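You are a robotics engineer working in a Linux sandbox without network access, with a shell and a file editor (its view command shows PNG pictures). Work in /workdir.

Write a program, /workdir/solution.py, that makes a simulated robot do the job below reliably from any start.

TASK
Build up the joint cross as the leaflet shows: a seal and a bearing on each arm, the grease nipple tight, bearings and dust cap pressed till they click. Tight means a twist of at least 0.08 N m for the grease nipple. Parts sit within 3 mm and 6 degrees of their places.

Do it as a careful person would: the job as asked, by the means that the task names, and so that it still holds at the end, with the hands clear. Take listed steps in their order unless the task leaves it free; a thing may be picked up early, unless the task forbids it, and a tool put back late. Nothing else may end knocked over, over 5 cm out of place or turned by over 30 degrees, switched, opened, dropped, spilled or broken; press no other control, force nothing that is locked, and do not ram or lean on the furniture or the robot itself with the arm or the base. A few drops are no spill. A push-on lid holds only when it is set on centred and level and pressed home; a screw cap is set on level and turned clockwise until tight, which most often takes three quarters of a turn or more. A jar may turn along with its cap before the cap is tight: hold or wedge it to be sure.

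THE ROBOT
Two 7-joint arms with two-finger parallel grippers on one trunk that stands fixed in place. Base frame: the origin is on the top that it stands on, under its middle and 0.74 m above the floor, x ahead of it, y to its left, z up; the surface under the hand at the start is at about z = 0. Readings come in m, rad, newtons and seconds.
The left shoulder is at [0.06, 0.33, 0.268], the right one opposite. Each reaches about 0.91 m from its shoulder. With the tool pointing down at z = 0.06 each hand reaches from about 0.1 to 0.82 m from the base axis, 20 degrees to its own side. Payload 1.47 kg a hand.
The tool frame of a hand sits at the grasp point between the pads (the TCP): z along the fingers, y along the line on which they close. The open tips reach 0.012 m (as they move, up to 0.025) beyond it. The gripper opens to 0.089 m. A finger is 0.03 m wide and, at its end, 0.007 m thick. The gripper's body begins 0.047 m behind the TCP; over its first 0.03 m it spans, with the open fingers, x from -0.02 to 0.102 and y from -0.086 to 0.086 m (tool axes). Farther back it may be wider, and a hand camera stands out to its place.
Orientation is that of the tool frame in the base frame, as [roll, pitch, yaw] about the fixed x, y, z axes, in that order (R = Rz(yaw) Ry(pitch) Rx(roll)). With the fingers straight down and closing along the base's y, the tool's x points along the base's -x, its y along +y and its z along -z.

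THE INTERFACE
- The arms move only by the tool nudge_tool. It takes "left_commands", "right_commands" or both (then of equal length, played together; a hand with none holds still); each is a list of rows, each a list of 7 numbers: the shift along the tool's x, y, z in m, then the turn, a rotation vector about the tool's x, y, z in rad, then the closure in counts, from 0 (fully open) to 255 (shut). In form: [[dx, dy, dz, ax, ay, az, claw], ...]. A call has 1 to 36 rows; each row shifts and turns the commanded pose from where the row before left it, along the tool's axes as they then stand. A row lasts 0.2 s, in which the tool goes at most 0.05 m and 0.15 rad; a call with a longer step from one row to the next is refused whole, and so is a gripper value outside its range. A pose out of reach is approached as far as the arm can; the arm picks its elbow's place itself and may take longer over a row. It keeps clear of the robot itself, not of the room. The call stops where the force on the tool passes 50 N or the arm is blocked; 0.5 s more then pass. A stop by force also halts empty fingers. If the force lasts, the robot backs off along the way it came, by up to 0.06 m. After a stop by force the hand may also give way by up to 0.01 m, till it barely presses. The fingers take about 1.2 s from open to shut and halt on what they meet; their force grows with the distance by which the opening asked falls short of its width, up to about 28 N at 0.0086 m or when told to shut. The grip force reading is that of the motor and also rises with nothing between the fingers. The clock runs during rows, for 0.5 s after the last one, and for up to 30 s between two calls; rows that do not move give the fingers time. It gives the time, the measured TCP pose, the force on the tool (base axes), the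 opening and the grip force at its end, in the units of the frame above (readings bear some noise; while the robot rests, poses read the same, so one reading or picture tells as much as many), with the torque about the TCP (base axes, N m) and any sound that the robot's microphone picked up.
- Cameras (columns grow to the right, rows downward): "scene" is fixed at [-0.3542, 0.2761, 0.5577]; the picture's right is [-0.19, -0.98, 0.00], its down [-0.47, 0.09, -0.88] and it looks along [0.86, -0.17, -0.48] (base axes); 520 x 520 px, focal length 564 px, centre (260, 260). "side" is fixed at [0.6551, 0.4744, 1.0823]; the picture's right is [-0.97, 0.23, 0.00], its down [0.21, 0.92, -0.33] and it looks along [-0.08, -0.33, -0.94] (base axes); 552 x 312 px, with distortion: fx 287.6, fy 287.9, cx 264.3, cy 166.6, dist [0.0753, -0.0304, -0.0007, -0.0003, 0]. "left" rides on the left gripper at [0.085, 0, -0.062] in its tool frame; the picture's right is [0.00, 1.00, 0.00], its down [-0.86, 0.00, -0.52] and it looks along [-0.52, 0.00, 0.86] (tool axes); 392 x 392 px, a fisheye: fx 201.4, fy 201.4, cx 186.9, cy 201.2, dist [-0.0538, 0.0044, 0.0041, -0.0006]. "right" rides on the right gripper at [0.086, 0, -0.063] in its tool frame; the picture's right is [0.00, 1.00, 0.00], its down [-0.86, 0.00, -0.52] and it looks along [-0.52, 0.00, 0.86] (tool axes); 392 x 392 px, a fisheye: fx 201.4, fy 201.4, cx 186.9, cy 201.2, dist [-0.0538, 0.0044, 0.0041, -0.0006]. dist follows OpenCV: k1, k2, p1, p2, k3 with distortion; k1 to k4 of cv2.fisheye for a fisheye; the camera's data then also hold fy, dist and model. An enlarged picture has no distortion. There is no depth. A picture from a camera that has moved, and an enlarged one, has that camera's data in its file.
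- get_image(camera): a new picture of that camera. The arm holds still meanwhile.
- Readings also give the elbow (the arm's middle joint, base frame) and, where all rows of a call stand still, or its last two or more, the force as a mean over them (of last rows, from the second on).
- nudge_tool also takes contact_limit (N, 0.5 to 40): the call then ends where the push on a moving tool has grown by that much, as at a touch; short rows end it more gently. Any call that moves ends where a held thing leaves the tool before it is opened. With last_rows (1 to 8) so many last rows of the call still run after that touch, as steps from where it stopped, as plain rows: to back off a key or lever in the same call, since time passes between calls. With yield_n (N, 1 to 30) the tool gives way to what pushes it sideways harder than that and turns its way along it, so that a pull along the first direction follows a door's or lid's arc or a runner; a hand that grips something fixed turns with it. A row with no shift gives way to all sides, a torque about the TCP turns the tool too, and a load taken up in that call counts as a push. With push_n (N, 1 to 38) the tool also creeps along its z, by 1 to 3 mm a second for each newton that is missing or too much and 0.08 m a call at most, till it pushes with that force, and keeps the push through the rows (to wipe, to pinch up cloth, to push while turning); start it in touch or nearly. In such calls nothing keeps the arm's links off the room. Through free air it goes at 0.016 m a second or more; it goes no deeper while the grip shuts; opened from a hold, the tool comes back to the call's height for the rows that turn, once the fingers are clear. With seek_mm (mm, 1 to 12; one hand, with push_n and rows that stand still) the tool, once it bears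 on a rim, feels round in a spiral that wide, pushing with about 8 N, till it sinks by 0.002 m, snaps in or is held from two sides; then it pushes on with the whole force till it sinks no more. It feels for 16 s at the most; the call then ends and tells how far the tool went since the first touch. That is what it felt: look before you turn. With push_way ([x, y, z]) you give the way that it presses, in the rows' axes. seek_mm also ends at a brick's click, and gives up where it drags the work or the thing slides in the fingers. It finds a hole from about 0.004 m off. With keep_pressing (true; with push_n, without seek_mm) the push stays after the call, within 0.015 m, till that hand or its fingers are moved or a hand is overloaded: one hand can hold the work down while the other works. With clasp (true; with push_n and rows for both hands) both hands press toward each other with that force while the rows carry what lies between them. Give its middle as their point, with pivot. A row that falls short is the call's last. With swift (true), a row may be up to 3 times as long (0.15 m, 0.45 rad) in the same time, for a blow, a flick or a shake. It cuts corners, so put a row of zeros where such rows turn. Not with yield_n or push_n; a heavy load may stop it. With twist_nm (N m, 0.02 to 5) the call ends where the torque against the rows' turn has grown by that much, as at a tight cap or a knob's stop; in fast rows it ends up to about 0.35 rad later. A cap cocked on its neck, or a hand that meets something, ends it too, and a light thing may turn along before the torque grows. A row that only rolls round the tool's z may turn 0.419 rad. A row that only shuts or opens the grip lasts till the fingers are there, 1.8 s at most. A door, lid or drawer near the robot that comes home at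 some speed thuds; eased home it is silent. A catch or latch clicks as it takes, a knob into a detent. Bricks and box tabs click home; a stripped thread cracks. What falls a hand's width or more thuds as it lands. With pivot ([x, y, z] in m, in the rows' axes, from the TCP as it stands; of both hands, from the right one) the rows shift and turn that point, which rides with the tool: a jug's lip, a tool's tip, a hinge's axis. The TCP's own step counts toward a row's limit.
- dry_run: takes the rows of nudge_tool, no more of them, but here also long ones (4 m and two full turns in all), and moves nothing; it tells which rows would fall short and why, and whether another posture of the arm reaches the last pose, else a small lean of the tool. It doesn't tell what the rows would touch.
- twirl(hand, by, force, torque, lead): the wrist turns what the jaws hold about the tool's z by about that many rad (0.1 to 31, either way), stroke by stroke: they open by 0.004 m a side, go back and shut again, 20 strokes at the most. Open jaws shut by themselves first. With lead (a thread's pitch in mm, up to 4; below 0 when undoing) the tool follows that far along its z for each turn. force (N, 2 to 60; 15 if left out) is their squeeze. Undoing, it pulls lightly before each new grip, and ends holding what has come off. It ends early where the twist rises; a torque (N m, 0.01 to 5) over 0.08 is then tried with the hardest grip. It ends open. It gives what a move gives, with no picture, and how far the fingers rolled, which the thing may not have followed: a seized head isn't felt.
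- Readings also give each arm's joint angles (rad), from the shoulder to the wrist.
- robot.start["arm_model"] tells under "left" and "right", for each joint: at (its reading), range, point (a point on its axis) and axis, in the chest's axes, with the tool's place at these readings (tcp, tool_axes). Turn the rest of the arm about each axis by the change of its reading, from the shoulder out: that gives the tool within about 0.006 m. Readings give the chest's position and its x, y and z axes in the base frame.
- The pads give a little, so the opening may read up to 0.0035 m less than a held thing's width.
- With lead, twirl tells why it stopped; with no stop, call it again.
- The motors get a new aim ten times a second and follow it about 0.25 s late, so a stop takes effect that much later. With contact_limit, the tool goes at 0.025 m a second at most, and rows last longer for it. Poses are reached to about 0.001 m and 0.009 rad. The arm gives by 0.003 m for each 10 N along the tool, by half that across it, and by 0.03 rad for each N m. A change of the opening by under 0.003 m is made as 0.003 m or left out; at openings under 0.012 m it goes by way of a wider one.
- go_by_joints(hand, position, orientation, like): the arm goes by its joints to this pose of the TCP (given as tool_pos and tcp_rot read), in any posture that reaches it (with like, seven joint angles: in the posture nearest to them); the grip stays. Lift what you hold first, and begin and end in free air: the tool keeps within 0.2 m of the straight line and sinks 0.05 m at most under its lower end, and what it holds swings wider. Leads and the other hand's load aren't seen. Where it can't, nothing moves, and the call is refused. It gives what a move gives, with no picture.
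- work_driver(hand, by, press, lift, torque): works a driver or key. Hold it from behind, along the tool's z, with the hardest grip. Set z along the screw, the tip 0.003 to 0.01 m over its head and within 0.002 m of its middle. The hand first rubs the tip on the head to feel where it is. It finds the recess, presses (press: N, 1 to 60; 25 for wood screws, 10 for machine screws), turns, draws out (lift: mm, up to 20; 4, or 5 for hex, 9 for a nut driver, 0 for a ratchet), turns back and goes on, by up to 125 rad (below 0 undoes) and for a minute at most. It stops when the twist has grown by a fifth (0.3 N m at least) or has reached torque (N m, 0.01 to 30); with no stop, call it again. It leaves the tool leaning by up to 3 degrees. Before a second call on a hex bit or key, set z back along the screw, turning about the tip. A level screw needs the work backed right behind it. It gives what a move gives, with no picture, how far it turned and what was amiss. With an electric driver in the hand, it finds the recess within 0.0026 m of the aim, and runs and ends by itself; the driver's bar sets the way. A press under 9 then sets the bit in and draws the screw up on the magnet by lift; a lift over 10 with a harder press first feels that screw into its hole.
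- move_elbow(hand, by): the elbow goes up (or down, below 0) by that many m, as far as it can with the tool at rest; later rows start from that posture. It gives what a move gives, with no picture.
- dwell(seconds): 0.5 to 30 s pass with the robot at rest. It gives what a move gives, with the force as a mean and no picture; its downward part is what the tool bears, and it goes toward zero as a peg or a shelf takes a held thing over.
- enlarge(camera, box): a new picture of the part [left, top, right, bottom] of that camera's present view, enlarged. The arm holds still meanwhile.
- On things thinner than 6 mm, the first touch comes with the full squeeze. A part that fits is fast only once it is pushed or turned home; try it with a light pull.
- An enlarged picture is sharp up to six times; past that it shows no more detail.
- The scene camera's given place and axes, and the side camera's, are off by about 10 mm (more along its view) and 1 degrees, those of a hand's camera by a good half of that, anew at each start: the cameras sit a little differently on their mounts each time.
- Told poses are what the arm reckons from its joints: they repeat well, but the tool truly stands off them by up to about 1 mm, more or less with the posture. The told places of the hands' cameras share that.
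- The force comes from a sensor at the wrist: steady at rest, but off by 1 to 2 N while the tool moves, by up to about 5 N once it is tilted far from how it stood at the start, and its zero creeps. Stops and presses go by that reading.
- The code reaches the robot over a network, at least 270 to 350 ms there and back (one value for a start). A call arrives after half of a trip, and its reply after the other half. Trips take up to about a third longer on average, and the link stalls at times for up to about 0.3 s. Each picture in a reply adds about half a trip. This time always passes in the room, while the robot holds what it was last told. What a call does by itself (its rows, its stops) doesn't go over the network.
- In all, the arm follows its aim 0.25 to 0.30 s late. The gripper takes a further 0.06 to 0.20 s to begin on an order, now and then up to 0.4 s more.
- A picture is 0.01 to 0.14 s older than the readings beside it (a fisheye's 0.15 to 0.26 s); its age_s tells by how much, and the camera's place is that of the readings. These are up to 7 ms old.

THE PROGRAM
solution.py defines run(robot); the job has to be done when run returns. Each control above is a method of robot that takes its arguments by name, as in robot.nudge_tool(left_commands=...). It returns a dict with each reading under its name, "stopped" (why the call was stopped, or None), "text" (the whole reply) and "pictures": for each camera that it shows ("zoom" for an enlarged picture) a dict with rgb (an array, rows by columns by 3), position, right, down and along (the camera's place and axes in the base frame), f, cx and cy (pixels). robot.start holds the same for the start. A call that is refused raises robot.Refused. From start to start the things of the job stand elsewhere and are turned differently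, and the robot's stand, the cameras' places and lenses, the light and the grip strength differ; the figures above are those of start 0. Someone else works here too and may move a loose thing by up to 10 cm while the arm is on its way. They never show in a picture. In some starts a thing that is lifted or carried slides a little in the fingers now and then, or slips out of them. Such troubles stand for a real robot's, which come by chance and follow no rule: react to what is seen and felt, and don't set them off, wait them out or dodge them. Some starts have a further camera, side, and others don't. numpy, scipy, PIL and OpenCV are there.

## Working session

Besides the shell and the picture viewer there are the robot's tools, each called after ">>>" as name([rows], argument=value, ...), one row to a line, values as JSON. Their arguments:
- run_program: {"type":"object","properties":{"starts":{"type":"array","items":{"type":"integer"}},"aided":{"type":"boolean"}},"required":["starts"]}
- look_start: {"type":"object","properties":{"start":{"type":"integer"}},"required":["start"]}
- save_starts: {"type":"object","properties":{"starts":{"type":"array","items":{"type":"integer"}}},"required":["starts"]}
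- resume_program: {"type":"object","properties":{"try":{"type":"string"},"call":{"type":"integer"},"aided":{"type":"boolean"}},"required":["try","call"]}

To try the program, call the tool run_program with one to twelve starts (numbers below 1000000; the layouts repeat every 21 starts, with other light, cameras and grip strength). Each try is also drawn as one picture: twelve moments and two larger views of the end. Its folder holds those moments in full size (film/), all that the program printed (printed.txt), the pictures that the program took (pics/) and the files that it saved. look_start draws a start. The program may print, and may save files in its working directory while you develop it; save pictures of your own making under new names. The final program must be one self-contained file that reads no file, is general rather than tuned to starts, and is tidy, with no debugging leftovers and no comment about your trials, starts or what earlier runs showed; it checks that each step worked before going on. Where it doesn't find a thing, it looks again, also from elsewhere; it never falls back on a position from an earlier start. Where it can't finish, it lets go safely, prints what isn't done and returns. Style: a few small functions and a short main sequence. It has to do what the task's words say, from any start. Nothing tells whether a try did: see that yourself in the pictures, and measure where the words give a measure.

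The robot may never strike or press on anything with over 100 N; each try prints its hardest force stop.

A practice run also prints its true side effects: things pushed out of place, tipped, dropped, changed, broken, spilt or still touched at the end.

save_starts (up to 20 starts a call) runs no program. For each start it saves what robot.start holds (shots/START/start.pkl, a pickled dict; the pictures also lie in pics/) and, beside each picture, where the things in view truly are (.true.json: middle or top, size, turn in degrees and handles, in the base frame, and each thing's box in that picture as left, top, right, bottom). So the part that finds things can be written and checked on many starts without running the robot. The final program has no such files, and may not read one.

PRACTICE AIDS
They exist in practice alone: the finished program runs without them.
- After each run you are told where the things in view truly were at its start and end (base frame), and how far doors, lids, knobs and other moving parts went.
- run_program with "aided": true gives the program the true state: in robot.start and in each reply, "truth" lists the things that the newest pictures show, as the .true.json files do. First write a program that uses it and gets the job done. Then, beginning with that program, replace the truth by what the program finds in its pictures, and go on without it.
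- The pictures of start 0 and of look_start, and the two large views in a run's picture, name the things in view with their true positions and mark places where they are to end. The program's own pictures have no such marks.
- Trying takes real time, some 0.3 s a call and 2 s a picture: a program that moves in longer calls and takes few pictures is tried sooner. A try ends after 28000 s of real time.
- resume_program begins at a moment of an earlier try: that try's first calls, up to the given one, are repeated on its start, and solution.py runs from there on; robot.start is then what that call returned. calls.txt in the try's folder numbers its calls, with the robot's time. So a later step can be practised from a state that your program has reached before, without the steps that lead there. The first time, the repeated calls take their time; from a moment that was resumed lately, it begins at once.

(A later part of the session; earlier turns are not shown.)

```bash
cd /workdir; cat > /tmp/a.py <<'E'
import json,glob,pickle
for s in range(20):
    d={}
    for f in sorted(glob.glob(f'shots/{s}/pics/*.true.json')):
        for t in json.load(open(f))['things']:
            d[(t['name'],tuple(t['centre']))]=t
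    st=pickle.load(open(f'shots/{s}/start.pkl','rb'))
    print('==',s,list(st['pictures']),st['left_tool_pos'],st['right_tool_pos'],st['chest position'] if 'chest position' in st else '')
    for k,t in sorted(d.items()):
        print('  ',t['name'],t['centre'],t['size'],t['yaw'],t['tilt'],t['foot_top_z'],{k:v for k,v in t.items() if k not in('name','centre','size','yaw','tilt','foot_top_z','box')})
st=pickle.load(open(f'shots/0/start.pkl','rb'))
for k,v in st.items():
    if k!='pictures': print(k,v)
print({k:(v if k!='rgb' else v.shape) for k,v in st['pictures']['left'].items()})
E
python3 /tmp/a.py
```

```text
== 0 ['scene', 'right', 'left', 'side'] [0.3596, 0.1532, 0.3313] [0.3645, -0.1437, 0.3792] [0.0001, 0.0, 0.2679]
   bearing cradle [0.592, -0.073, 0.008] [0.19, 0.13, 0.015] -162.0 0 [0.0, 0.015] {}
   grease nipple [0.139, 0.018, 0.009] [0.02, 0.017, 0.029] 79.0 90 [0.0, 0.017] {}
   leaflet [0.553, -0.318, 0.133] [0.42, 0.193, 0.265] 179.0 0 [0.0, 0.265] {}
   needle bearing [0.555, -0.122, 0.038] [0.06, 0.059, 0.027] -162.0 90 [0.008, 0.067] {}
   needle bearing [0.65, -0.091, 0.038] [0.06, 0.059, 0.027] -162.0 90 [0.008, 0.067] {}
   needle bearing [0.792, 0.142, 0.038] [0.06, 0.059, 0.027] -171.0 90 [0.008, 0.067] {}
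   needle bearing [0.891, 0.157, 0.038] [0.06, 0.059, 0.027] -171.0 90 [0.008, 0.067] {}
   nipple holder [0.14, 0.049, 0.017] [0.09, 0.04, 0.034] 175.0 0 [0.0, 0.034] {}
   red seal [0.532, -0.051, 0.037] [0.058, 0.058, 0.01] -162.0 90 [0.008, 0.066] {}
   red seal [0.627, -0.019, 0.037] [0.058, 0.058, 0.01] -162.0 90 [0.008, 0.066] {}
   red seal [0.78, 0.216, 0.037] [0.058, 0.058, 0.01] -171.0 90 [0.008, 0.066] {}
   red seal [0.879, 0.231, 0.037] [0.058, 0.058, 0.01] -171.0 90 [0.008, 0.066] {}
   yellow dust cap [0.116, 0.051, 0.034] [0.014, 0.014, 0.015] -95.0 0 [0.026, 0.041] {}
== 1 ['scene', 'right', 'left', 'side'] [0.3598, 0.1535, 0.3991] [0.3725, -0.1207, 0.3528] [0.0002, -0.0001, 0.2682]
   bearing cradle [0.501, 0.156, 0.008] [0.19, 0.13, 0.015] 174.0 0 [0.0, 0.015] {}
   grease nipple [0.18, 0.023, 0.009] [0.02, 0.017, 0.029] 39.0 90 [-0.004, 0.021] {}
   leaflet [0.531, -0.037, 0.08] [0.42, 0.193, 0.265] -86.0 97 [-0.032, 0.192] {}
   needle bearing [0.448, 0.127, 0.038] [0.06, 0.059, 0.027] 174.0 90 [0.008, 0.067] {}
   needle bearing [0.547, 0.116, 0.038] [0.06, 0.059, 0.027] 174.0 90 [0.008, 0.068] {}
   needle bearing [0.7, -0.085, 0.038] [0.06, 0.059, 0.027] 175.0 90 [0.008, 0.067] {}
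   needle bearing [0.799, -0.094, 0.038] [0.06, 0.059, 0.027] 175.0 90 [0.008, 0.067] {}
   red seal [0.456, 0.201, 0.037] [0.058, 0.058, 0.01] 174.0 90 [0.008, 0.066] {}
   red seal [0.555, 0.19, 0.037] [0.058, 0.058, 0.01] 174.0 90 [0.008, 0.066] {}
   red seal [0.706, -0.01, 0.037] [0.058, 0.058, 0.01] 175.0 90 [0.008, 0.066] {}
   red seal [0.806, -0.019, 0.037] [0.058, 0.058, 0.01] 175.0 90 [0.008, 0.066] {}
   yellow dust cap [0.047, 0.11, 0.034] [0.014, 0.014, 0.015] -67.0 0 [0.026, 0.041] {}
== 2 ['scene', 'right', 'left', 'side'] [0.3381, 0.197, 0.3808] [0.3635, -0.1461, 0.3103] [-0.0, -0.0001, 0.2681]
   bearing cradle [0.492, 0.063, 0.008] [0.19, 0.13, 0.015] -159.0 0 [0.0, 0.015] {}
   grease nipple [0.159, 0.067, 0.009] [0.02, 0.017, 0.029] -41.0 90 [0.0, 0.017] {}
   leaflet [0.65, -0.318, 0.133] [0.42, 0.193, 0.265] -161.0 0 [0.0, 0.265] {}
   needle bearing [0.458, 0.012, 0.038] [0.06, 0.059, 0.027] -159.0 90 [0.008, 0.068] {}
   needle bearing [0.551, 0.048, 0.038] [0.06, 0.059, 0.027] -159.0 90 [0.008, 0.068] {}
   needle bearing [0.713, -0.006, 0.038] [0.06, 0.059, 0.027] 162.0 90 [0.008, 0.068] {}
   needle bearing [0.807, -0.038, 0.038] [0.06, 0.059, 0.027] 162.0 90 [0.008, 0.068] {}
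   red seal [0.431, 0.082, 0.037] [0.058, 0.058, 0.01] -159.0 90 [0.008, 0.066] {}
   red seal [0.524, 0.118, 0.037] [0.058, 0.058, 0.01] -159.0 90 [0.008, 0.066] {}
   red seal [0.736, 0.065, 0.037] [0.058, 0.058, 0.01] 162.0 90 [0.008, 0.066] {}
   red seal [0.831, 0.034, 0.037] [0.058, 0.058, 0.01] 162.0 90 [0.008, 0.066] {}
   yellow dust cap [0.058, 0.129, 0.034] [0.014, 0.014, 0.015] -91.0 0 [0.026, 0.041] {}
== 3 ['scene', 'right', 'left', 'side'] [0.4052, 0.4238, 0.3967] [0.3139, 0.0618, 0.4008] [0.0002, 0.0, 0.268]
   bearing cradle [0.318, 0.267, 0.008] [0.19, 0.13, 0.015] -129.0 0 [0.0, 0.015] {}
   bearing cradle [0.485, 0.421, 0.008] [0.19, 0.13, 0.015] -136.0 0 [0.0, 0.015] {}
   grease nipple [0.055, 0.104, 0.009] [0.02, 0.017, 0.029] 133.0 90 [0.0, 0.017] {}
   leaflet [0.554, 0.057, 0.133] [0.42, 0.193, 0.265] -127.0 0 [0.0, 0.265] {}
   needle bearing [0.313, 0.206, 0.038] [0.06, 0.059, 0.027] -129.0 90 [0.008, 0.067] {}
   needle bearing [0.376, 0.283, 0.038] [0.06, 0.059, 0.027] -129.0 90 [0.008, 0.067] {}
   needle bearing [0.474, 0.361, 0.038] [0.06, 0.059, 0.027] -136.0 90 [0.008, 0.067] {}
   needle bearing [0.546, 0.431, 0.038] [0.06, 0.059, 0.027] -136.0 90 [0.008, 0.067] {}
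   red seal [0.255, 0.253, 0.037] [0.058, 0.058, 0.01] -129.0 90 [0.008, 0.066] {}
   red seal [0.318, 0.331, 0.037] [0.058, 0.058, 0.01] -129.0 90 [0.008, 0.066] {}
   red seal [0.422, 0.415, 0.037] [0.058, 0.058, 0.01] -136.0 90 [0.008, 0.066] {}
   red seal [0.493, 0.485, 0.037] [0.058, 0.058, 0.01] -136.0 90 [0.008, 0.066] {}
   yellow dust cap [0.02, -0.128, 0.034] [0.014, 0.014, 0.015] -57.0 0 [0.026, 0.041] {}
== 4 ['scene', 'right', 'left', 'side'] [0.4884, 0.0797, 0.3979] [0.3199, -0.2256, 0.3807] [-0.0001, -0.0002, 0.2682]
   bearing cradle [0.152, -0.124, 0.008] [0.19, 0.13, 0.015] 5.0 0 [0.0, 0.015] {}
   bearing cradle [0.415, -0.113, 0.008] [0.19, 0.13, 0.015] 3.0 0 [0.0, 0.015] {}
   grease nipple [0.781, -0.025, 0.009] [0.02, 0.017, 0.029] -119.0 90 [0.0, 0.017] {}
   leaflet [0.585, 0.206, 0.133] [0.42, 0.193, 0.265] 12.0 0 [0.0, 0.265] {}
   needle bearing [0.099, -0.093, 0.038] [0.06, 0.059, 0.027] 5.0 90 [0.008, 0.067] {}
   needle bearing [0.199, -0.085, 0.038] [0.06, 0.059, 0.027] 5.0 90 [0.008, 0.067] {}
   needle bearing [0.363, -0.081, 0.038] [0.06, 0.059, 0.027] 3.0 90 [0.008, 0.067] {}
   needle bearing [0.463, -0.075, 0.038] [0.06, 0.059, 0.027] 3.0 90 [0.008, 0.067] {}
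   red seal [0.105, -0.168, 0.037] [0.058, 0.058, 0.01] 5.0 90 [0.008, 0.066] {}
   red seal [0.205, -0.159, 0.037] [0.058, 0.058, 0.01] 5.0 90 [0.008, 0.066] {}
   red seal [0.367, -0.155, 0.037] [0.058, 0.058, 0.01] 3.0 90 [0.008, 0.066] {}
   red seal [0.467, -0.15, 0.037] [0.058, 0.058, 0.01] 3.0 90 [0.008, 0.066] {}
   yellow dust cap [0.799, -0.192, 0.034] [0.014, 0.014, 0.015] 127.0 0 [0.026, 0.041] {}
== 5 ['scene', 'right', 'left', 'side'] [0.3812, 0.2624, 0.2932] [0.5322, -0.0817, 0.348] [0.0002, 0.0001, 0.268]
   bearing cradle [0.535, 0.168, 0.008] [0.19, 0.13, 0.015] 142.0 0 [0.0, 0.015] {}
   grease nipple [0.089, 0.039, 0.009] [0.02, 0.017, 0.029] -64.0 90 [0.0, 0.017] {}
   leaflet [0.501, -0.303, 0.133] [0.42, 0.193, 0.265] -172.0 0 [0.0, 0.265] {}
   needle bearing [0.474, 0.171, 0.038] [0.06, 0.059, 0.027] 142.0 90 [0.008, 0.067] {}
   needle bearing [0.553, 0.11, 0.038] [0.06, 0.059, 0.027] 142.0 90 [0.008, 0.067] {}
   needle bearing [0.792, 0.174, 0.038] [0.06, 0.059, 0.027] 151.0 90 [0.008, 0.067] {}
   needle bearing [0.88, 0.125, 0.038] [0.06, 0.059, 0.027] 151.0 90 [0.008, 0.067] {}
   nipple holder [0.213, 0.083, 0.017] [0.09, 0.04, 0.034] 166.0 0 [0.0, 0.034] {}
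   red seal [0.521, 0.23, 0.037] [0.058, 0.058, 0.01] 142.0 90 [0.008, 0.066] {}
   red seal [0.599, 0.169, 0.037] [0.058, 0.058, 0.01] 142.0 90 [0.008, 0.066] {}
   red seal [0.828, 0.239, 0.037] [0.058, 0.058, 0.01] 151.0 90 [0.008, 0.066] {}
   red seal [0.916, 0.191, 0.037] [0.058, 0.058, 0.01] 151.0 90 [0.008, 0.066] {}
   yellow dust cap [0.19, 0.089, 0.034] [0.014, 0.014, 0.015] -104.0 0 [0.026, 0.041] {}
== 6 ['scene', 'right', 'left', 'side'] [0.3839, 0.0781, 0.3366] [0.3394, -0.3152, 0.394] [-0.0001, 0.0001, 0.2678]
   bearing cradle [0.129, 0.131, 0.008] [0.19, 0.13, 0.015] -61.0 0 [0.0, 0.015] {}
   bearing cradle [0.232, -0.121, 0.008] [0.19, 0.13, 0.015] -45.0 0 [0.0, 0.015] {}
   grease nipple [0.572, -0.343, 0.009] [0.02, 0.017, 0.029] -141.0 90 [0.0, 0.017] {}
   leaflet [0.502, -0.024, 0.133] [0.42, 0.193, 0.265] -49.0 0 [0.0, 0.265] {}
   needle bearing [0.135, 0.191, 0.038] [0.06, 0.059, 0.027] -61.0 90 [0.008, 0.067] {}
   needle bearing [0.184, 0.104, 0.038] [0.06, 0.059, 0.027] -61.0 90 [0.008, 0.067] {}
   needle bearing [0.221, -0.061, 0.038] [0.06, 0.059, 0.027] -45.0 90 [0.008, 0.067] {}
   needle bearing [0.292, -0.131, 0.038] [0.06, 0.059, 0.027] -45.0 90 [0.008, 0.067] {}
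   red seal [0.07, 0.155, 0.037] [0.058, 0.058, 0.01] -61.0 90 [0.008, 0.066] {}
   red seal [0.118, 0.068, 0.037] [0.058, 0.058, 0.01] -61.0 90 [0.008, 0.066] {}
   red seal [0.169, -0.115, 0.037] [0.058, 0.058, 0.01] -45.0 90 [0.008, 0.066] {}
   red seal [0.24, -0.185, 0.037] [0.058, 0.058, 0.01] -45.0 90 [0.008, 0.066] {}
   yellow dust cap [0.558, -0.484, 0.034] [0.014, 0.014, 0.015] 32.0 0 [0.026, 0.041] {}
== 7 ['scene', 'right', 'left', 'side'] [0.3842, 0.0764, 0.3248] [0.3792, -0.2661, 0.3125] [-0.0001, 0.0001, 0.2679]
   bearing cradle [0.155, -0.119, 0.008] [0.19, 0.13, 0.015] 14.0 0 [0.0, 0.015] {}
   bearing cradle [0.402, -0.043, 0.008] [0.19, 0.13, 0.015] 6.0 0 [0.0, 0.015] {}
   grease nipple [0.748, -0.063, 0.009] [0.02, 0.017, 0.029] 159.0 90 [0.0, 0.017] {}
   leaflet [0.581, 0.249, 0.133] [0.42, 0.193, 0.265] -16.0 0 [0.0, 0.265] {}
   needle bearing [0.098, -0.097, 0.038] [0.06, 0.059, 0.027] 14.0 90 [0.008, 0.067] {}
   needle bearing [0.196, -0.074, 0.038] [0.06, 0.059, 0.027] 14.0 90 [0.008, 0.067] {}
   needle bearing [0.348, -0.013, 0.038] [0.06, 0.059, 0.027] 6.0 90 [0.008, 0.067] {}
   needle bearing [0.448, -0.003, 0.038] [0.06, 0.059, 0.027] 6.0 90 [0.008, 0.067] {}
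   nipple holder [0.7, -0.217, 0.017] [0.09, 0.04, 0.034] 21.0 0 [0.0, 0.034] {}
   red seal [0.116, -0.17, 0.037] [0.058, 0.058, 0.01] 14.0 90 [0.008, 0.066] {}
   red seal [0.213, -0.146, 0.037] [0.058, 0.058, 0.01] 14.0 90 [0.008, 0.066] {}
   red seal [0.356, -0.088, 0.037] [0.058, 0.058, 0.01] 6.0 90 [0.008, 0.066] {}
   red seal [0.456, -0.077, 0.037] [0.058, 0.058, 0.01] 6.0 90 [0.008, 0.066] {}
   yellow dust cap [0.723, -0.209, 0.034] [0.014, 0.014, 0.015] 111.0 0 [0.026, 0.041] {}
== 8 ['scene', 'right', 'left', 'side'] [0.3494, 0.1757, 0.3737] [0.3742, -0.1161, 0.3668] [-0.0001, 0.0, 0.2681]
   bearing cradle [0.218, 0.056, 0.008] [0.19, 0.13, 0.015] -29.0 0 [0.0, 0.015] {}
   bearing cradle [0.484, 0.046, 0.008] [0.19, 0.13, 0.015] 2.0 0 [0.0, 0.015] {}
   grease nipple [0.577, -0.123, 0.009] [0.02, 0.017, 0.029] -149.0 90 [0.0, 0.017] {}
   leaflet [0.57, 0.269, 0.133] [0.42, 0.193, 0.265] -4.0 0 [0.0, 0.265] {}
   needle bearing [0.191, 0.111, 0.038] [0.06, 0.059, 0.027] -29.0 90 [0.008, 0.067] {}
   needle bearing [0.279, 0.062, 0.038] [0.06, 0.059, 0.027] -29.0 90 [0.008, 0.067] {}
   needle bearing [0.432, 0.078, 0.038] [0.06, 0.059, 0.027] 2.0 90 [0.008, 0.067] {}
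   needle bearing [0.532, 0.083, 0.038] [0.06, 0.059, 0.027] 2.0 90 [0.008, 0.067] {}
   red seal [0.155, 0.045, 0.037] [0.058, 0.058, 0.01] -29.0 90 [0.008, 0.066] {}
   red seal [0.242, -0.003, 0.037] [0.058, 0.058, 0.01] -29.0 90 [0.008, 0.066] {}
   red seal [0.436, 0.004, 0.037] [0.058, 0.058, 0.01] 2.0 90 [0.008, 0.066] {}
   red seal [0.535, 0.008, 0.037] [0.058, 0.058, 0.01] 2.0 90 [0.008, 0.066] {}
   yellow dust cap [0.806, -0.222, 0.034] [0.014, 0.014, 0.015] 54.0 0 [0.026, 0.041] {}
== 9 ['scene', 'right', 'left', 'side'] [0.4137, 0.2077, 0.3119] [0.3638, -0.1451, 0.3576] [0.0002, -0.0, 0.268]
   bearing cradle [0.575, 0.073, 0.008] [0.19, 0.13, 0.015] 176.0 0 [0.0, 0.015] {}
   grease nipple [0.466, -0.04, 0.009] [0.02, 0.017, 0.029] 155.0 90 [0.0, 0.017] {}
   leaflet [0.62, -0.3, 0.133] [0.42, 0.193, 0.265] 178.0 0 [0.0, 0.265] {}
   needle bearing [0.523, 0.041, 0.038] [0.06, 0.059, 0.027] 176.0 90 [0.008, 0.067] {}
   needle bearing [0.622, 0.034, 0.038] [0.06, 0.059, 0.027] 176.0 90 [0.008, 0.067] {}
   needle bearing [0.793, 0.035, 0.038] [0.06, 0.059, 0.027] -168.0 90 [0.008, 0.067] {}
   needle bearing [0.891, 0.056, 0.038] [0.06, 0.059, 0.027] -168.0 90 [0.008, 0.067] {}
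   nipple holder [0.22, 0.145, 0.017] [0.09, 0.04, 0.034] 151.0 0 [0.0, 0.034] {}
   red seal [0.528, 0.116, 0.037] [0.058, 0.058, 0.01] 176.0 90 [0.008, 0.066] {}
   red seal [0.628, 0.109, 0.037] [0.058, 0.058, 0.01] 176.0 90 [0.008, 0.066] {}
   red seal [0.778, 0.109, 0.037] [0.058, 0.058, 0.01] -168.0 90 [0.008, 0.066] {}
   red seal [0.876, 0.129, 0.037] [0.058, 0.058, 0.01] -168.0 90 [0.008, 0.066] {}
   yellow dust cap [0.199, 0.157, 0.034] [0.014, 0.014, 0.015] -119.0 0 [0.026, 0.041] {}
== 10 ['scene', 'right', 'left', 'side'] [0.3754, 0.1113, 0.3482] [0.5497, -0.3302, 0.3491] [0.0, -0.0, 0.2679]
   bearing cradle [0.184, 0.003, 0.008] [0.19, 0.13, 0.015] 26.0 0 [0.0, 0.015] {}
   bearing cradle [0.444, -0.061, 0.008] [0.19, 0.13, 0.015] -19.0 0 [0.0, 0.015] {}
   grease nipple [0.605, 0.056, 0.009] [0.02, 0.017, 0.029] 32.0 90 [0.0, 0.017] {}
   leaflet [0.608, 0.24, 0.133] [0.42, 0.193, 0.265] 2.0 0 [0.0, 0.265] {}
   needle bearing [0.124, 0.013, 0.038] [0.06, 0.059, 0.027] 26.0 90 [0.008, 0.067] {}
   needle bearing [0.214, 0.057, 0.038] [0.06, 0.059, 0.027] 26.0 90 [0.008, 0.067] {}
   needle bearing [0.408, -0.011, 0.038] [0.06, 0.059, 0.027] -19.0 90 [0.008, 0.067] {}
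   needle bearing [0.503, -0.044, 0.038] [0.06, 0.059, 0.027] -19.0 90 [0.008, 0.067] {}
   red seal [0.157, -0.055, 0.037] [0.058, 0.058, 0.01] 26.0 90 [0.008, 0.066] {}
   red seal [0.246, -0.011, 0.037] [0.058, 0.058, 0.01] 26.0 90 [0.008, 0.066] {}
   red seal [0.384, -0.082, 0.037] [0.058, 0.058, 0.01] -19.0 90 [0.008, 0.066] {}
   red seal [0.478, -0.115, 0.037] [0.058, 0.058, 0.01] -19.0 90 [0.008, 0.066] {}
   yellow dust cap [0.886, -0.038, 0.034] [0.014, 0.014, 0.015] 108.0 0 [0.026, 0.041] {}
== 11 ['scene', 'right', 'left', 'side'] [0.3871, 0.053, 0.3396] [0.3985, -0.234, 0.3382] [0.0001, 0.0, 0.2681]
   bearing cradle [0.212, -0.109, 0.008] [0.19, 0.13, 0.015] 11.0 0 [0.0, 0.015] {}
   bearing cradle [0.487, -0.023, 0.008] [0.19, 0.13, 0.015] -28.0 0 [0.0, 0.015] {}
   grease nipple [0.559, -0.162, 0.009] [0.02, 0.017, 0.029] 84.0 90 [0.0, 0.017] {}
   leaflet [0.573, 0.312, 0.133] [0.42, 0.193, 0.265] 4.0 0 [0.0, 0.265] {}
   needle bearing [0.157, -0.084, 0.038] [0.06, 0.059, 0.027] 11.0 90 [0.008, 0.067] {}
   needle bearing [0.255, -0.065, 0.038] [0.06, 0.059, 0.027] 11.0 90 [0.008, 0.067] {}
   needle bearing [0.459, 0.032, 0.038] [0.06, 0.059, 0.027] -28.0 90 [0.008, 0.067] {}
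   needle bearing [0.547, -0.015, 0.038] [0.06, 0.059, 0.027] -28.0 90 [0.008, 0.067] {}
   red seal [0.171, -0.158, 0.037] [0.058, 0.058, 0.01] 11.0 90 [0.008, 0.066] {}
   red seal [0.269, -0.139, 0.037] [0.058, 0.058, 0.01] 11.0 90 [0.008, 0.066] {}
   red seal [0.424, -0.035, 0.037] [0.058, 0.058, 0.01] -28.0 90 [0.008, 0.066] {}
   red seal [0.513, -0.081, 0.037] [0.058, 0.058, 0.01] -28.0 90 [0.008, 0.066] {}
   yellow dust cap [0.891, -0.239, 0.034] [0.014, 0.014, 0.015] 104.0 0 [0.026, 0.041] {}
== 12 ['scene', 'right', 'left', 'side'] [0.3885, -0.0487, 0.3046] [0.324, -0.3304, 0.3785] [0.0, 0.0, 0.2681]
   bearing cradle [0.148, 0.16, 0.008] [0.19, 0.13, 0.015] -100.0 0 [0.0, 0.015] {}
   bearing cradle [0.166, -0.105, 0.008] [0.19, 0.13, 0.015] -76.0 0 [0.0, 0.015] {}
   grease nipple [0.262, -0.527, 0.009] [0.02, 0.017, 0.029] 70.0 90 [0.0, 0.017] {}
   leaflet [0.606, -0.184, 0.133] [0.42, 0.193, 0.265] -90.0 0 [0.0, 0.265] {}
   needle bearing [0.174, 0.105, 0.038] [0.06, 0.059, 0.027] -100.0 90 [0.008, 0.067] {}
   needle bearing [0.187, -0.048, 0.038] [0.06, 0.059, 0.027] -76.0 90 [0.008, 0.067] {}
   needle bearing [0.191, 0.204, 0.038] [0.06, 0.059, 0.027] -100.0 90 [0.008, 0.067] {}
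   needle bearing [0.212, -0.145, 0.038] [0.06, 0.059, 0.027] -76.0 90 [0.008, 0.067] {}
   nipple holder [0.329, -0.558, 0.017] [0.09, 0.04, 0.034] -91.0 0 [0.0, 0.034] {}
   red seal [0.1, 0.118, 0.037] [0.058, 0.058, 0.01] -100.0 90 [0.008, 0.066] {}
   red seal [0.114, -0.067, 0.037] [0.058, 0.058, 0.01] -76.0 90 [0.008, 0.066] {}
   red seal [0.117, 0.216, 0.037] [0.058, 0.058, 0.01] -100.0 90 [0.008, 0.066] {}
   red seal [0.139, -0.163, 0.037] [0.058, 0.058, 0.01] -76.0 90 [0.008, 0.066] {}
   yellow dust cap [0.329, -0.582, 0.034] [0.014, 0.014, 0.015] -1.0 0 [0.026, 0.041] {}
== 13 ['scene', 'right', 'left', 'side'] [0.382, 0.0873, 0.3889] [0.3615, -0.2895, 0.3166] [-0.0, 0.0001, 0.2681]
   bearing cradle [0.192, -0.05, 0.008] [0.19, 0.13, 0.015] 38.0 0 [0.0, 0.015] {}
   bearing cradle [0.434, -0.056, 0.008] [0.19, 0.13, 0.015] 5.0 0 [0.0, 0.015] {}
   grease nipple [0.566, -0.081, 0.009] [0.02, 0.017, 0.029] -58.0 90 [0.0, 0.017] {}
   leaflet [0.624, 0.213, 0.133] [0.42, 0.193, 0.265] -5.0 0 [0.0, 0.265] {}
   needle bearing [0.132, -0.053, 0.038] [0.06, 0.059, 0.027] 38.0 90 [0.008, 0.067] {}
   needle bearing [0.21, 0.009, 0.038] [0.06, 0.059, 0.027] 38.0 90 [0.008, 0.067] {}
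   needle bearing [0.381, -0.026, 0.038] [0.06, 0.059, 0.027] 5.0 90 [0.008, 0.067] {}
   needle bearing [0.481, -0.017, 0.038] [0.06, 0.059, 0.027] 5.0 90 [0.008, 0.067] {}
   red seal [0.178, -0.112, 0.037] [0.058, 0.058, 0.01] 38.0 90 [0.008, 0.066] {}
   red seal [0.256, -0.05, 0.037] [0.058, 0.058, 0.01] 38.0 90 [0.008, 0.066] {}
   red seal [0.388, -0.101, 0.037] [0.058, 0.058, 0.01] 5.0 90 [0.008, 0.066] {}
   red seal [0.487, -0.092, 0.037] [0.058, 0.058, 0.01] 5.0 90 [0.008, 0.066] {}
   yellow dust cap [0.769, -0.243, 0.034] [0.014, 0.014, 0.015] 88.0 0 [0.026, 0.041] {}
== 14 ['scene', 'right', 'left', 'side'] [0.3153, -0.0569, 0.3822] [0.3876, -0.5107, 0.3181] [0.0001, -0.0001, 0.2679]
   bearing cradle [0.175, 0.119, 0.008] [0.19, 0.13, 0.015] -111.0 0 [0.0, 0.015] {}
   bearing cradle [0.196, -0.118, 0.008] [0.19, 0.13, 0.015] -105.0 0 [0.0, 0.015] {}
   grease nipple [0.261, -0.604, 0.009] [0.02, 0.017, 0.029] 121.0 90 [0.0, 0.017] {}
   leaflet [0.55, -0.067, 0.133] [0.42, 0.193, 0.265] -100.0 0 [0.0, 0.265] {}
   needle bearing [0.19, 0.06, 0.038] [0.06, 0.059, 0.027] -111.0 90 [0.008, 0.067] {}
   needle bearing [0.218, -0.176, 0.038] [0.06, 0.059, 0.027] -105.0 90 [0.008, 0.067] {}
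   needle bearing [0.226, 0.153, 0.038] [0.06, 0.059, 0.027] -111.0 90 [0.008, 0.067] {}
   needle bearing [0.243, -0.079, 0.038] [0.06, 0.059, 0.027] -105.0 90 [0.008, 0.067] {}
   nipple holder [0.292, -0.474, 0.017] [0.09, 0.04, 0.034] -113.0 0 [0.0, 0.034] {}
   red seal [0.12, 0.087, 0.037] [0.058, 0.058, 0.01] -111.0 90 [0.008, 0.066] {}
   red seal [0.145, -0.157, 0.037] [0.058, 0.058, 0.01] -105.0 90 [0.008, 0.066] {}
   red seal [0.156, 0.18, 0.037] [0.058, 0.058, 0.01] -111.0 90 [0.008, 0.066] {}
   red seal [0.17, -0.06, 0.037] [0.058, 0.058, 0.01] -105.0 90 [0.008, 0.066] {}
   yellow dust cap [0.283, -0.496, 0.034] [0.014, 0.014, 0.015] -23.0 0 [0.026, 0.041] {}
== 15 ['scene', 'right', 'left', 'side'] [0.344, 0.1872, 0.3735] [0.3537, -0.168, 0.3564] [0.0001, -0.0001, 0.2679]
   grease nipple [0.129, 0.001, 0.009] [0.02, 0.017, 0.029] -96.0 90 [0.0, 0.017] {}
   leaflet [0.549, -0.316, 0.133] [0.42, 0.193, 0.265] -177.0 0 [0.0, 0.265] {}
   needle bearing [0.578, -0.09, 0.038] [0.06, 0.059, 0.027] -150.0 90 [0.008, 0.067] {}
   needle bearing [0.665, -0.04, 0.038] [0.06, 0.059, 0.027] -150.0 90 [0.008, 0.067] {}
   needle bearing [0.793, 0.08, 0.038] [0.06, 0.059, 0.027] 159.0 90 [0.008, 0.067] {}
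   needle bearing [0.887, 0.044, 0.038] [0.06, 0.059, 0.027] 159.0 90 [0.008, 0.067] {}
   nipple holder [0.245, 0.178, 0.017] [0.09, 0.04, 0.034] -167.0 0 [0.0, 0.034] {}
   red seal [0.541, -0.025, 0.037] [0.058, 0.058, 0.01] -150.0 90 [0.008, 0.066] {}
   red seal [0.628, 0.025, 0.037] [0.058, 0.058, 0.01] -150.0 90 [0.008, 0.066] {}
   red seal [0.82, 0.15, 0.037] [0.058, 0.058, 0.01] 159.0 90 [0.008, 0.066] {}
   red seal [0.913, 0.114, 0.037] [0.058, 0.058, 0.01] 159.0 90 [0.008, 0.066] {}
   yellow dust cap [0.221, 0.173, 0.034] [0.014, 0.014, 0.015] -77.0 0 [0.026, 0.041] {}
== 16 ['scene', 'right', 'left', 'side'] [0.389, -0.0438, 0.3068] [0.4044, -0.4929, 0.3676] [0.0001, -0.0001, 0.2681]
   bearing cradle [0.17, 0.065, 0.008] [0.19, 0.13, 0.015] -83.0 0 [0.0, 0.015] {}
   bearing cradle [0.296, -0.222, 0.008] [0.19, 0.13, 0.015] -91.0 0 [0.0, 0.015] {}
   grease nipple [0.16, -0.538, 0.009] [0.02, 0.017, 0.029] -99.0 90 [0.0, 0.017] {}
   leaflet [0.527, -0.153, 0.133] [0.42, 0.193, 0.265] -82.0 0 [0.0, 0.265] {}
   needle bearing [0.198, 0.119, 0.038] [0.06, 0.059, 0.027] -83.0 90 [0.008, 0.067] {}
   needle bearing [0.211, 0.02, 0.038] [0.06, 0.059, 0.027] -83.0 90 [0.008, 0.067] {}
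   needle bearing [0.33, -0.272, 0.038] [0.06, 0.059, 0.027] -91.0 90 [0.008, 0.067] {}
   needle bearing [0.332, -0.172, 0.038] [0.06, 0.059, 0.027] -91.0 90 [0.008, 0.067] {}
   nipple holder [0.215, -0.667, 0.017] [0.09, 0.04, 0.034] -99.0 0 [0.0, 0.034] {}
   red seal [0.124, 0.109, 0.037] [0.058, 0.058, 0.01] -83.0 90 [0.008, 0.066] {}
   red seal [0.137, 0.01, 0.037] [0.058, 0.058, 0.01] -83.0 90 [0.008, 0.066] {}
   red seal [0.255, -0.271, 0.037] [0.058, 0.058, 0.01] -91.0 90 [0.008, 0.066] {}
   red seal [0.257, -0.171, 0.037] [0.058, 0.058, 0.01] -91.0 90 [0.008, 0.066] {}
   yellow dust cap [0.211, -0.691, 0.034] [0.014, 0.014, 0.015] -9.0 0 [0.026, 0.041] {}
== 17 ['scene', 'right', 'left', 'side'] [0.3303, 0.2098, 0.3503] [0.3846, -0.0738, 0.3358] [0.0, -0.0, 0.2681]
   bearing cradle [0.595, 0.129, 0.008] [0.19, 0.13, 0.015] -153.0 0 [0.0, 0.015] {}
   grease nipple [0.166, -0.003, 0.009] [0.02, 0.017, 0.029] -175.0 90 [0.0, 0.017] {}
   leaflet [0.547, -0.282, 0.133] [0.42, 0.193, 0.265] -168.0 0 [0.0, 0.265] {}
   needle bearing [0.566, 0.075, 0.038] [0.06, 0.059, 0.027] -153.0 90 [0.008, 0.067] {}
   needle bearing [0.655, 0.12, 0.038] [0.06, 0.059, 0.027] -153.0 90 [0.008, 0.067] {}
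   needle bearing [0.776, 0.078, 0.038] [0.06, 0.059, 0.027] 169.0 90 [0.008, 0.067] {}
   needle bearing [0.875, 0.059, 0.038] [0.06, 0.059, 0.027] 169.0 90 [0.008, 0.067] {}
   nipple holder [0.208, 0.156, 0.017] [0.09, 0.04, 0.034] 179.0 0 [0.0, 0.034] {}
   red seal [0.532, 0.143, 0.037] [0.058, 0.058, 0.01] -153.0 90 [0.008, 0.066] {}
   red seal [0.621, 0.187, 0.037] [0.058, 0.058, 0.01] -153.0 90 [0.008, 0.066] {}
   red seal [0.791, 0.152, 0.037] [0.058, 0.058, 0.01] 169.0 90 [0.008, 0.066] {}
   red seal [0.889, 0.132, 0.037] [0.058, 0.058, 0.01] 169.0 90 [0.008, 0.066] {}
   yellow dust cap [0.184, 0.157, 0.034] [0.014, 0.014, 0.015] -91.0 0 [0.026, 0.041] {}
== 18 ['scene', 'right', 'left', 'side'] [0.3513, 0.1726, 0.3548] [0.383, -0.0817, 0.3505] [0.0, -0.0001, 0.2679]
   bearing cradle [0.613, -0.041, 0.008] [0.19, 0.13, 0.015] 176.0 0 [0.0, 0.015] {}
   grease nipple [0.097, 0.127, 0.009] [0.02, 0.017, 0.029] 105.0 90 [0.0, 0.017] {}
   leaflet [0.614, -0.273, 0.133] [0.42, 0.193, 0.265] -169.0 0 [0.0, 0.265] {}
   needle bearing [0.561, -0.072, 0.038] [0.06, 0.059, 0.027] 176.0 90 [0.008, 0.067] {}
   needle bearing [0.66, -0.08, 0.038] [0.06, 0.059, 0.027] 176.0 90 [0.008, 0.067] {}
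   needle bearing [0.75, 0.082, 0.038] [0.06, 0.059, 0.027] -178.0 90 [0.008, 0.067] {}
   needle bearing [0.85, 0.085, 0.038] [0.06, 0.059, 0.027] -178.0 90 [0.008, 0.067] {}
   nipple holder [0.225, -0.028, 0.017] [0.09, 0.04, 0.034] 149.0 0 [0.0, 0.034] {}
   red seal [0.566, 0.002, 0.037] [0.058, 0.058, 0.01] 176.0 90 [0.008, 0.066] {}
   red seal [0.666, -0.005, 0.037] [0.058, 0.058, 0.01] 176.0 90 [0.008, 0.066] {}
   red seal [0.748, 0.157, 0.037] [0.058, 0.058, 0.01] -178.0 90 [0.008, 0.066] {}
   red seal [0.848, 0.16, 0.037] [0.058, 0.058, 0.01] -178.0 90 [0.008, 0.066] {}
   yellow dust cap [0.204, -0.016, 0.034] [0.014, 0.014, 0.015] -121.0 0 [0.026, 0.041] {}
== 19 ['scene', 'right', 'left', 'side'] [0.3187, -0.0312, 0.3952] [0.3367, -0.4846, 0.3762] [0.0, 0.0, 0.268]
   bearing cradle [0.151, -0.12, 0.008] [0.19, 0.13, 0.015] -84.0 0 [0.0, 0.015] {}
   grease nipple [0.211, -0.631, 0.009] [0.02, 0.017, 0.029] -31.0 90 [0.0, 0.017] {}
   leaflet [0.548, -0.101, 0.133] [0.42, 0.193, 0.265] -95.0 0 [0.0, 0.265] {}
   needle bearing [0.175, 0.189, 0.038] [0.06, 0.059, 0.027] -77.0 90 [0.008, 0.067] {}
   needle bearing [0.181, -0.067, 0.038] [0.06, 0.059, 0.027] -84.0 90 [0.008, 0.067] {}
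   needle bearing [0.192, -0.166, 0.038] [0.06, 0.059, 0.027] -84.0 90 [0.008, 0.067] {}
   needle bearing [0.197, 0.091, 0.038] [0.06, 0.059, 0.027] -77.0 90 [0.008, 0.067] {}
   nipple holder [0.099, -0.471, 0.017] [0.09, 0.04, 0.034] -58.0 0 [0.0, 0.034] {}
   red seal [0.102, 0.172, 0.037] [0.058, 0.058, 0.01] -77.0 90 [0.008, 0.066] {}
   red seal [0.106, -0.075, 0.037] [0.058, 0.058, 0.01] -84.0 90 [0.008, 0.066] {}
   red seal [0.117, -0.174, 0.037] [0.058, 0.058, 0.01] -84.0 90 [0.008, 0.066] {}
   red seal [0.124, 0.074, 0.037] [0.058, 0.058, 0.01] -77.0 90 [0.008, 0.066] {}
   yellow dust cap [0.112, -0.491, 0.034] [0.014, 0.014, 0.015] 32.0 0 [0.026, 0.041] {}
stopped None
text t: 0.0
left_tool_pos: [0.3596, 0.1532, 0.3313]
left_tcp_rot: [3.14, 0.002, 3.136]
left_wrist_force: [0.0, 0.0, 0.0]
left_wrist_torque: [0.0, 0.0, 0.0]
left_grip_width: 0.0887
left_grip_force: 0.1
left_joint angles: [0.93, -0.471, -0.309, 2.169, -0.141, 1.426, -2.471]
left_elbow: [0.0201, 0.4099, 0.5522]
right_tool_pos: [0.3645, -0.1437, 0.3792]
right_tcp_rot: [3.141, 0.0, -3.142]
right_wrist_force: [0.0, 0.0, 0.0]
right_wrist_torque: [0.0, 0.0, 0.0]
right_grip_width: 0.0887
right_grip_force: 0.0
right_joint angles: [0.679, -0.396, -0.099, 1.993, -0.038, 1.541, -2.553]
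right_elbow: [0.0131, -0.3751, 0.5587]
chest position: [0.0001, 0.0, 0.2679]
chest axes: [[1.0, 0.0, 0.0], [0.0, 1.0, 0.0], [0.0, 0.0, 1.0]]
t 0.0
left_tool_pos [0.3596, 0.1532, 0.3313]
left_tcp_rot [3.14, 0.002, 3.136]
left_wrist_force [0.0, 0.0, 0.0]
left_wrist_torque [0.0, 0.0, 0.0]
left_grip_width 0.0887
left_grip_force 0.1
left_joint angles [0.93, -0.471, -0.309, 2.169, -0.141, 1.426, -2.471]
left_elbow [0.0201, 0.4099, 0.5522]
right_tool_pos [0.3645, -0.1437, 0.3792]
right_tcp_rot [3.141, 0.0, -3.142]
right_wrist_force [0.0, 0.0, 0.0]
right_wrist_torque [0.0, 0.0, 0.0]
right_grip_width 0.0887
right_grip_force 0.0
right_joint angles [0.679, -0.396, -0.099, 1.993, -0.038, 1.541, -2.553]
right_elbow [0.0131, -0.3751, 0.5587]
chest position [0.0001, 0.0, 0.2679]
chest axes [[1.0, 0.0, 0.0], [0.0, 1.0, 0.0], [0.0, 0.0, 1.0]]
arm_model {'left': {'at': [0.93096, -0.47141, -0.30823, 2.16979, -0.14172, 1.42576, -2.47208], 'range': [[-3.05433, 3.05433], [-2.02458, 2.05949], [-3.05433, 3.05433], [-0.05236, 3.15905], [-3.05433, 3.05433], [-1.65806, 3.10669], [-3.05433, 3.05433]], 'point': [[0.06, 0.33, 0.0], [0.06, 0.33, 0.0], [-0.0195, 0.4367, 0.2611], [0.0199, 0.4105, 0.2838], [0.3, 0.2003, 0.3101], [0.3, 0.2003, 0.3101], [0.3594, 0.1529, 0.213]], 'axis': [[0.0, 0.0, -1.0], [0.8021, 0.5971, 0.0], [0.2712, -0.3643, -0.8909], [0.6029, 0.7858, -0.1378], [-0.7726, 0.6181, 0.145], [0.625, 0.7806, 0.002], [-0.0009, -0.0019, 1.0]], 'slides': [False, False, False, False, False, False, False], 'tcp': [0.3595, 0.1532, 0.0632], 'tool_axes': [[-1.0, 0.0055, -0.0009], [0.0055, 1.0, 0.0019], [0.0009, 0.0019, -1.0]]}, 'right': {'at': [0.67946, -0.39549, -0.09931, 1.99369, -0.0384, 1.54147, -2.55254], 'range': [[-3.05433, 3.05433], [-2.02458, 2.05949], [-3.05433, 3.05433], [-0.05236, 3.15905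], [-3.05433, 3.05433], [-1.65806, 3.10669], [-3.05433, 3.05433]], 'point': [[0.06, -0.33, 0.0], [0.06, -0.33, 0.0], [-0.0278, -0.4009, 0.2704], [0.013, -0.3747, 0.2905], [0.3012, -0.1858, 0.358], [0.3012, -0.1858, 0.358], [0.3644, -0.1436, 0.261]], 'axis': [[0.0, 0.0, 1.0], [-0.6283, 0.778, 0.0], [-0.2997, -0.2421, 0.9228], [-0.554, 0.8316, 0.0382], [0.8313, 0.5551, -0.0291], [-0.5553, 0.8316, -0.0001], [0.0002, 0.0001, -1.0]], 'slides': [False, False, False, False, False, False, False], 'tcp': [0.3645, -0.1436, 0.1112], 'tool_axes': [[-1.0, 0.0002, -0.0002], [0.0002, 1.0, 0.0001], [0.0002, 0.0001, -1.0]]}}
{'position': array([0.2742, 0.1547, 0.3935]), 'right': array([0.005 , 1.    , 0.0022]), 'down': array([ 0.8553, -0.0055,  0.5181]), 'along': array([ 5.181e-01, -7.000e-04, -8.554e-01]), 'f': 201.4, 'cx': 186.9, 'cy': 201.2, 'fy': 201.4, 'dist': array([-0.0538,  0.0044,  0.0041, -0.0006]), 'model': 'fisheye', 'age_s': 0.235, 'rgb': (392, 392, 3)}
```

```bash
cd /workdir; mkdir -p dev; cat > dev/mont.py <<'E'
import pickle,cv2,numpy as np,sys
def load(s): return pickle.load(open(f'/workdir/shots/{s}/start.pkl','rb'))
for k in range(0,20,4):
    rows=[]
    for s in range(k,k+4):
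        st=load(s)
        ims=[]
        for c in ['scene','left','right','side']:
            im=st['pictures'][c]['rgb'][:,:,::-1]
            h=392
            im=cv2.resize(im,(int(im.shape[1]*h/im.shape[0]),h),interpolation=cv2.INTER_AREA if im.shape[0]>h else cv2.INTER_CUBIC)
            ims.append(im)
        r=np.hstack(ims)
        r=cv2.resize(r,(1870,392))
        cv2.putText(r,str(s),(5,25),0,1,(0,255,255),2)
        rows.append(r)
    cv2.imwrite(f'dev/m{k}.png',np.vstack(rows))
E
python3 dev/mont.py
```

```text
(no output)
```

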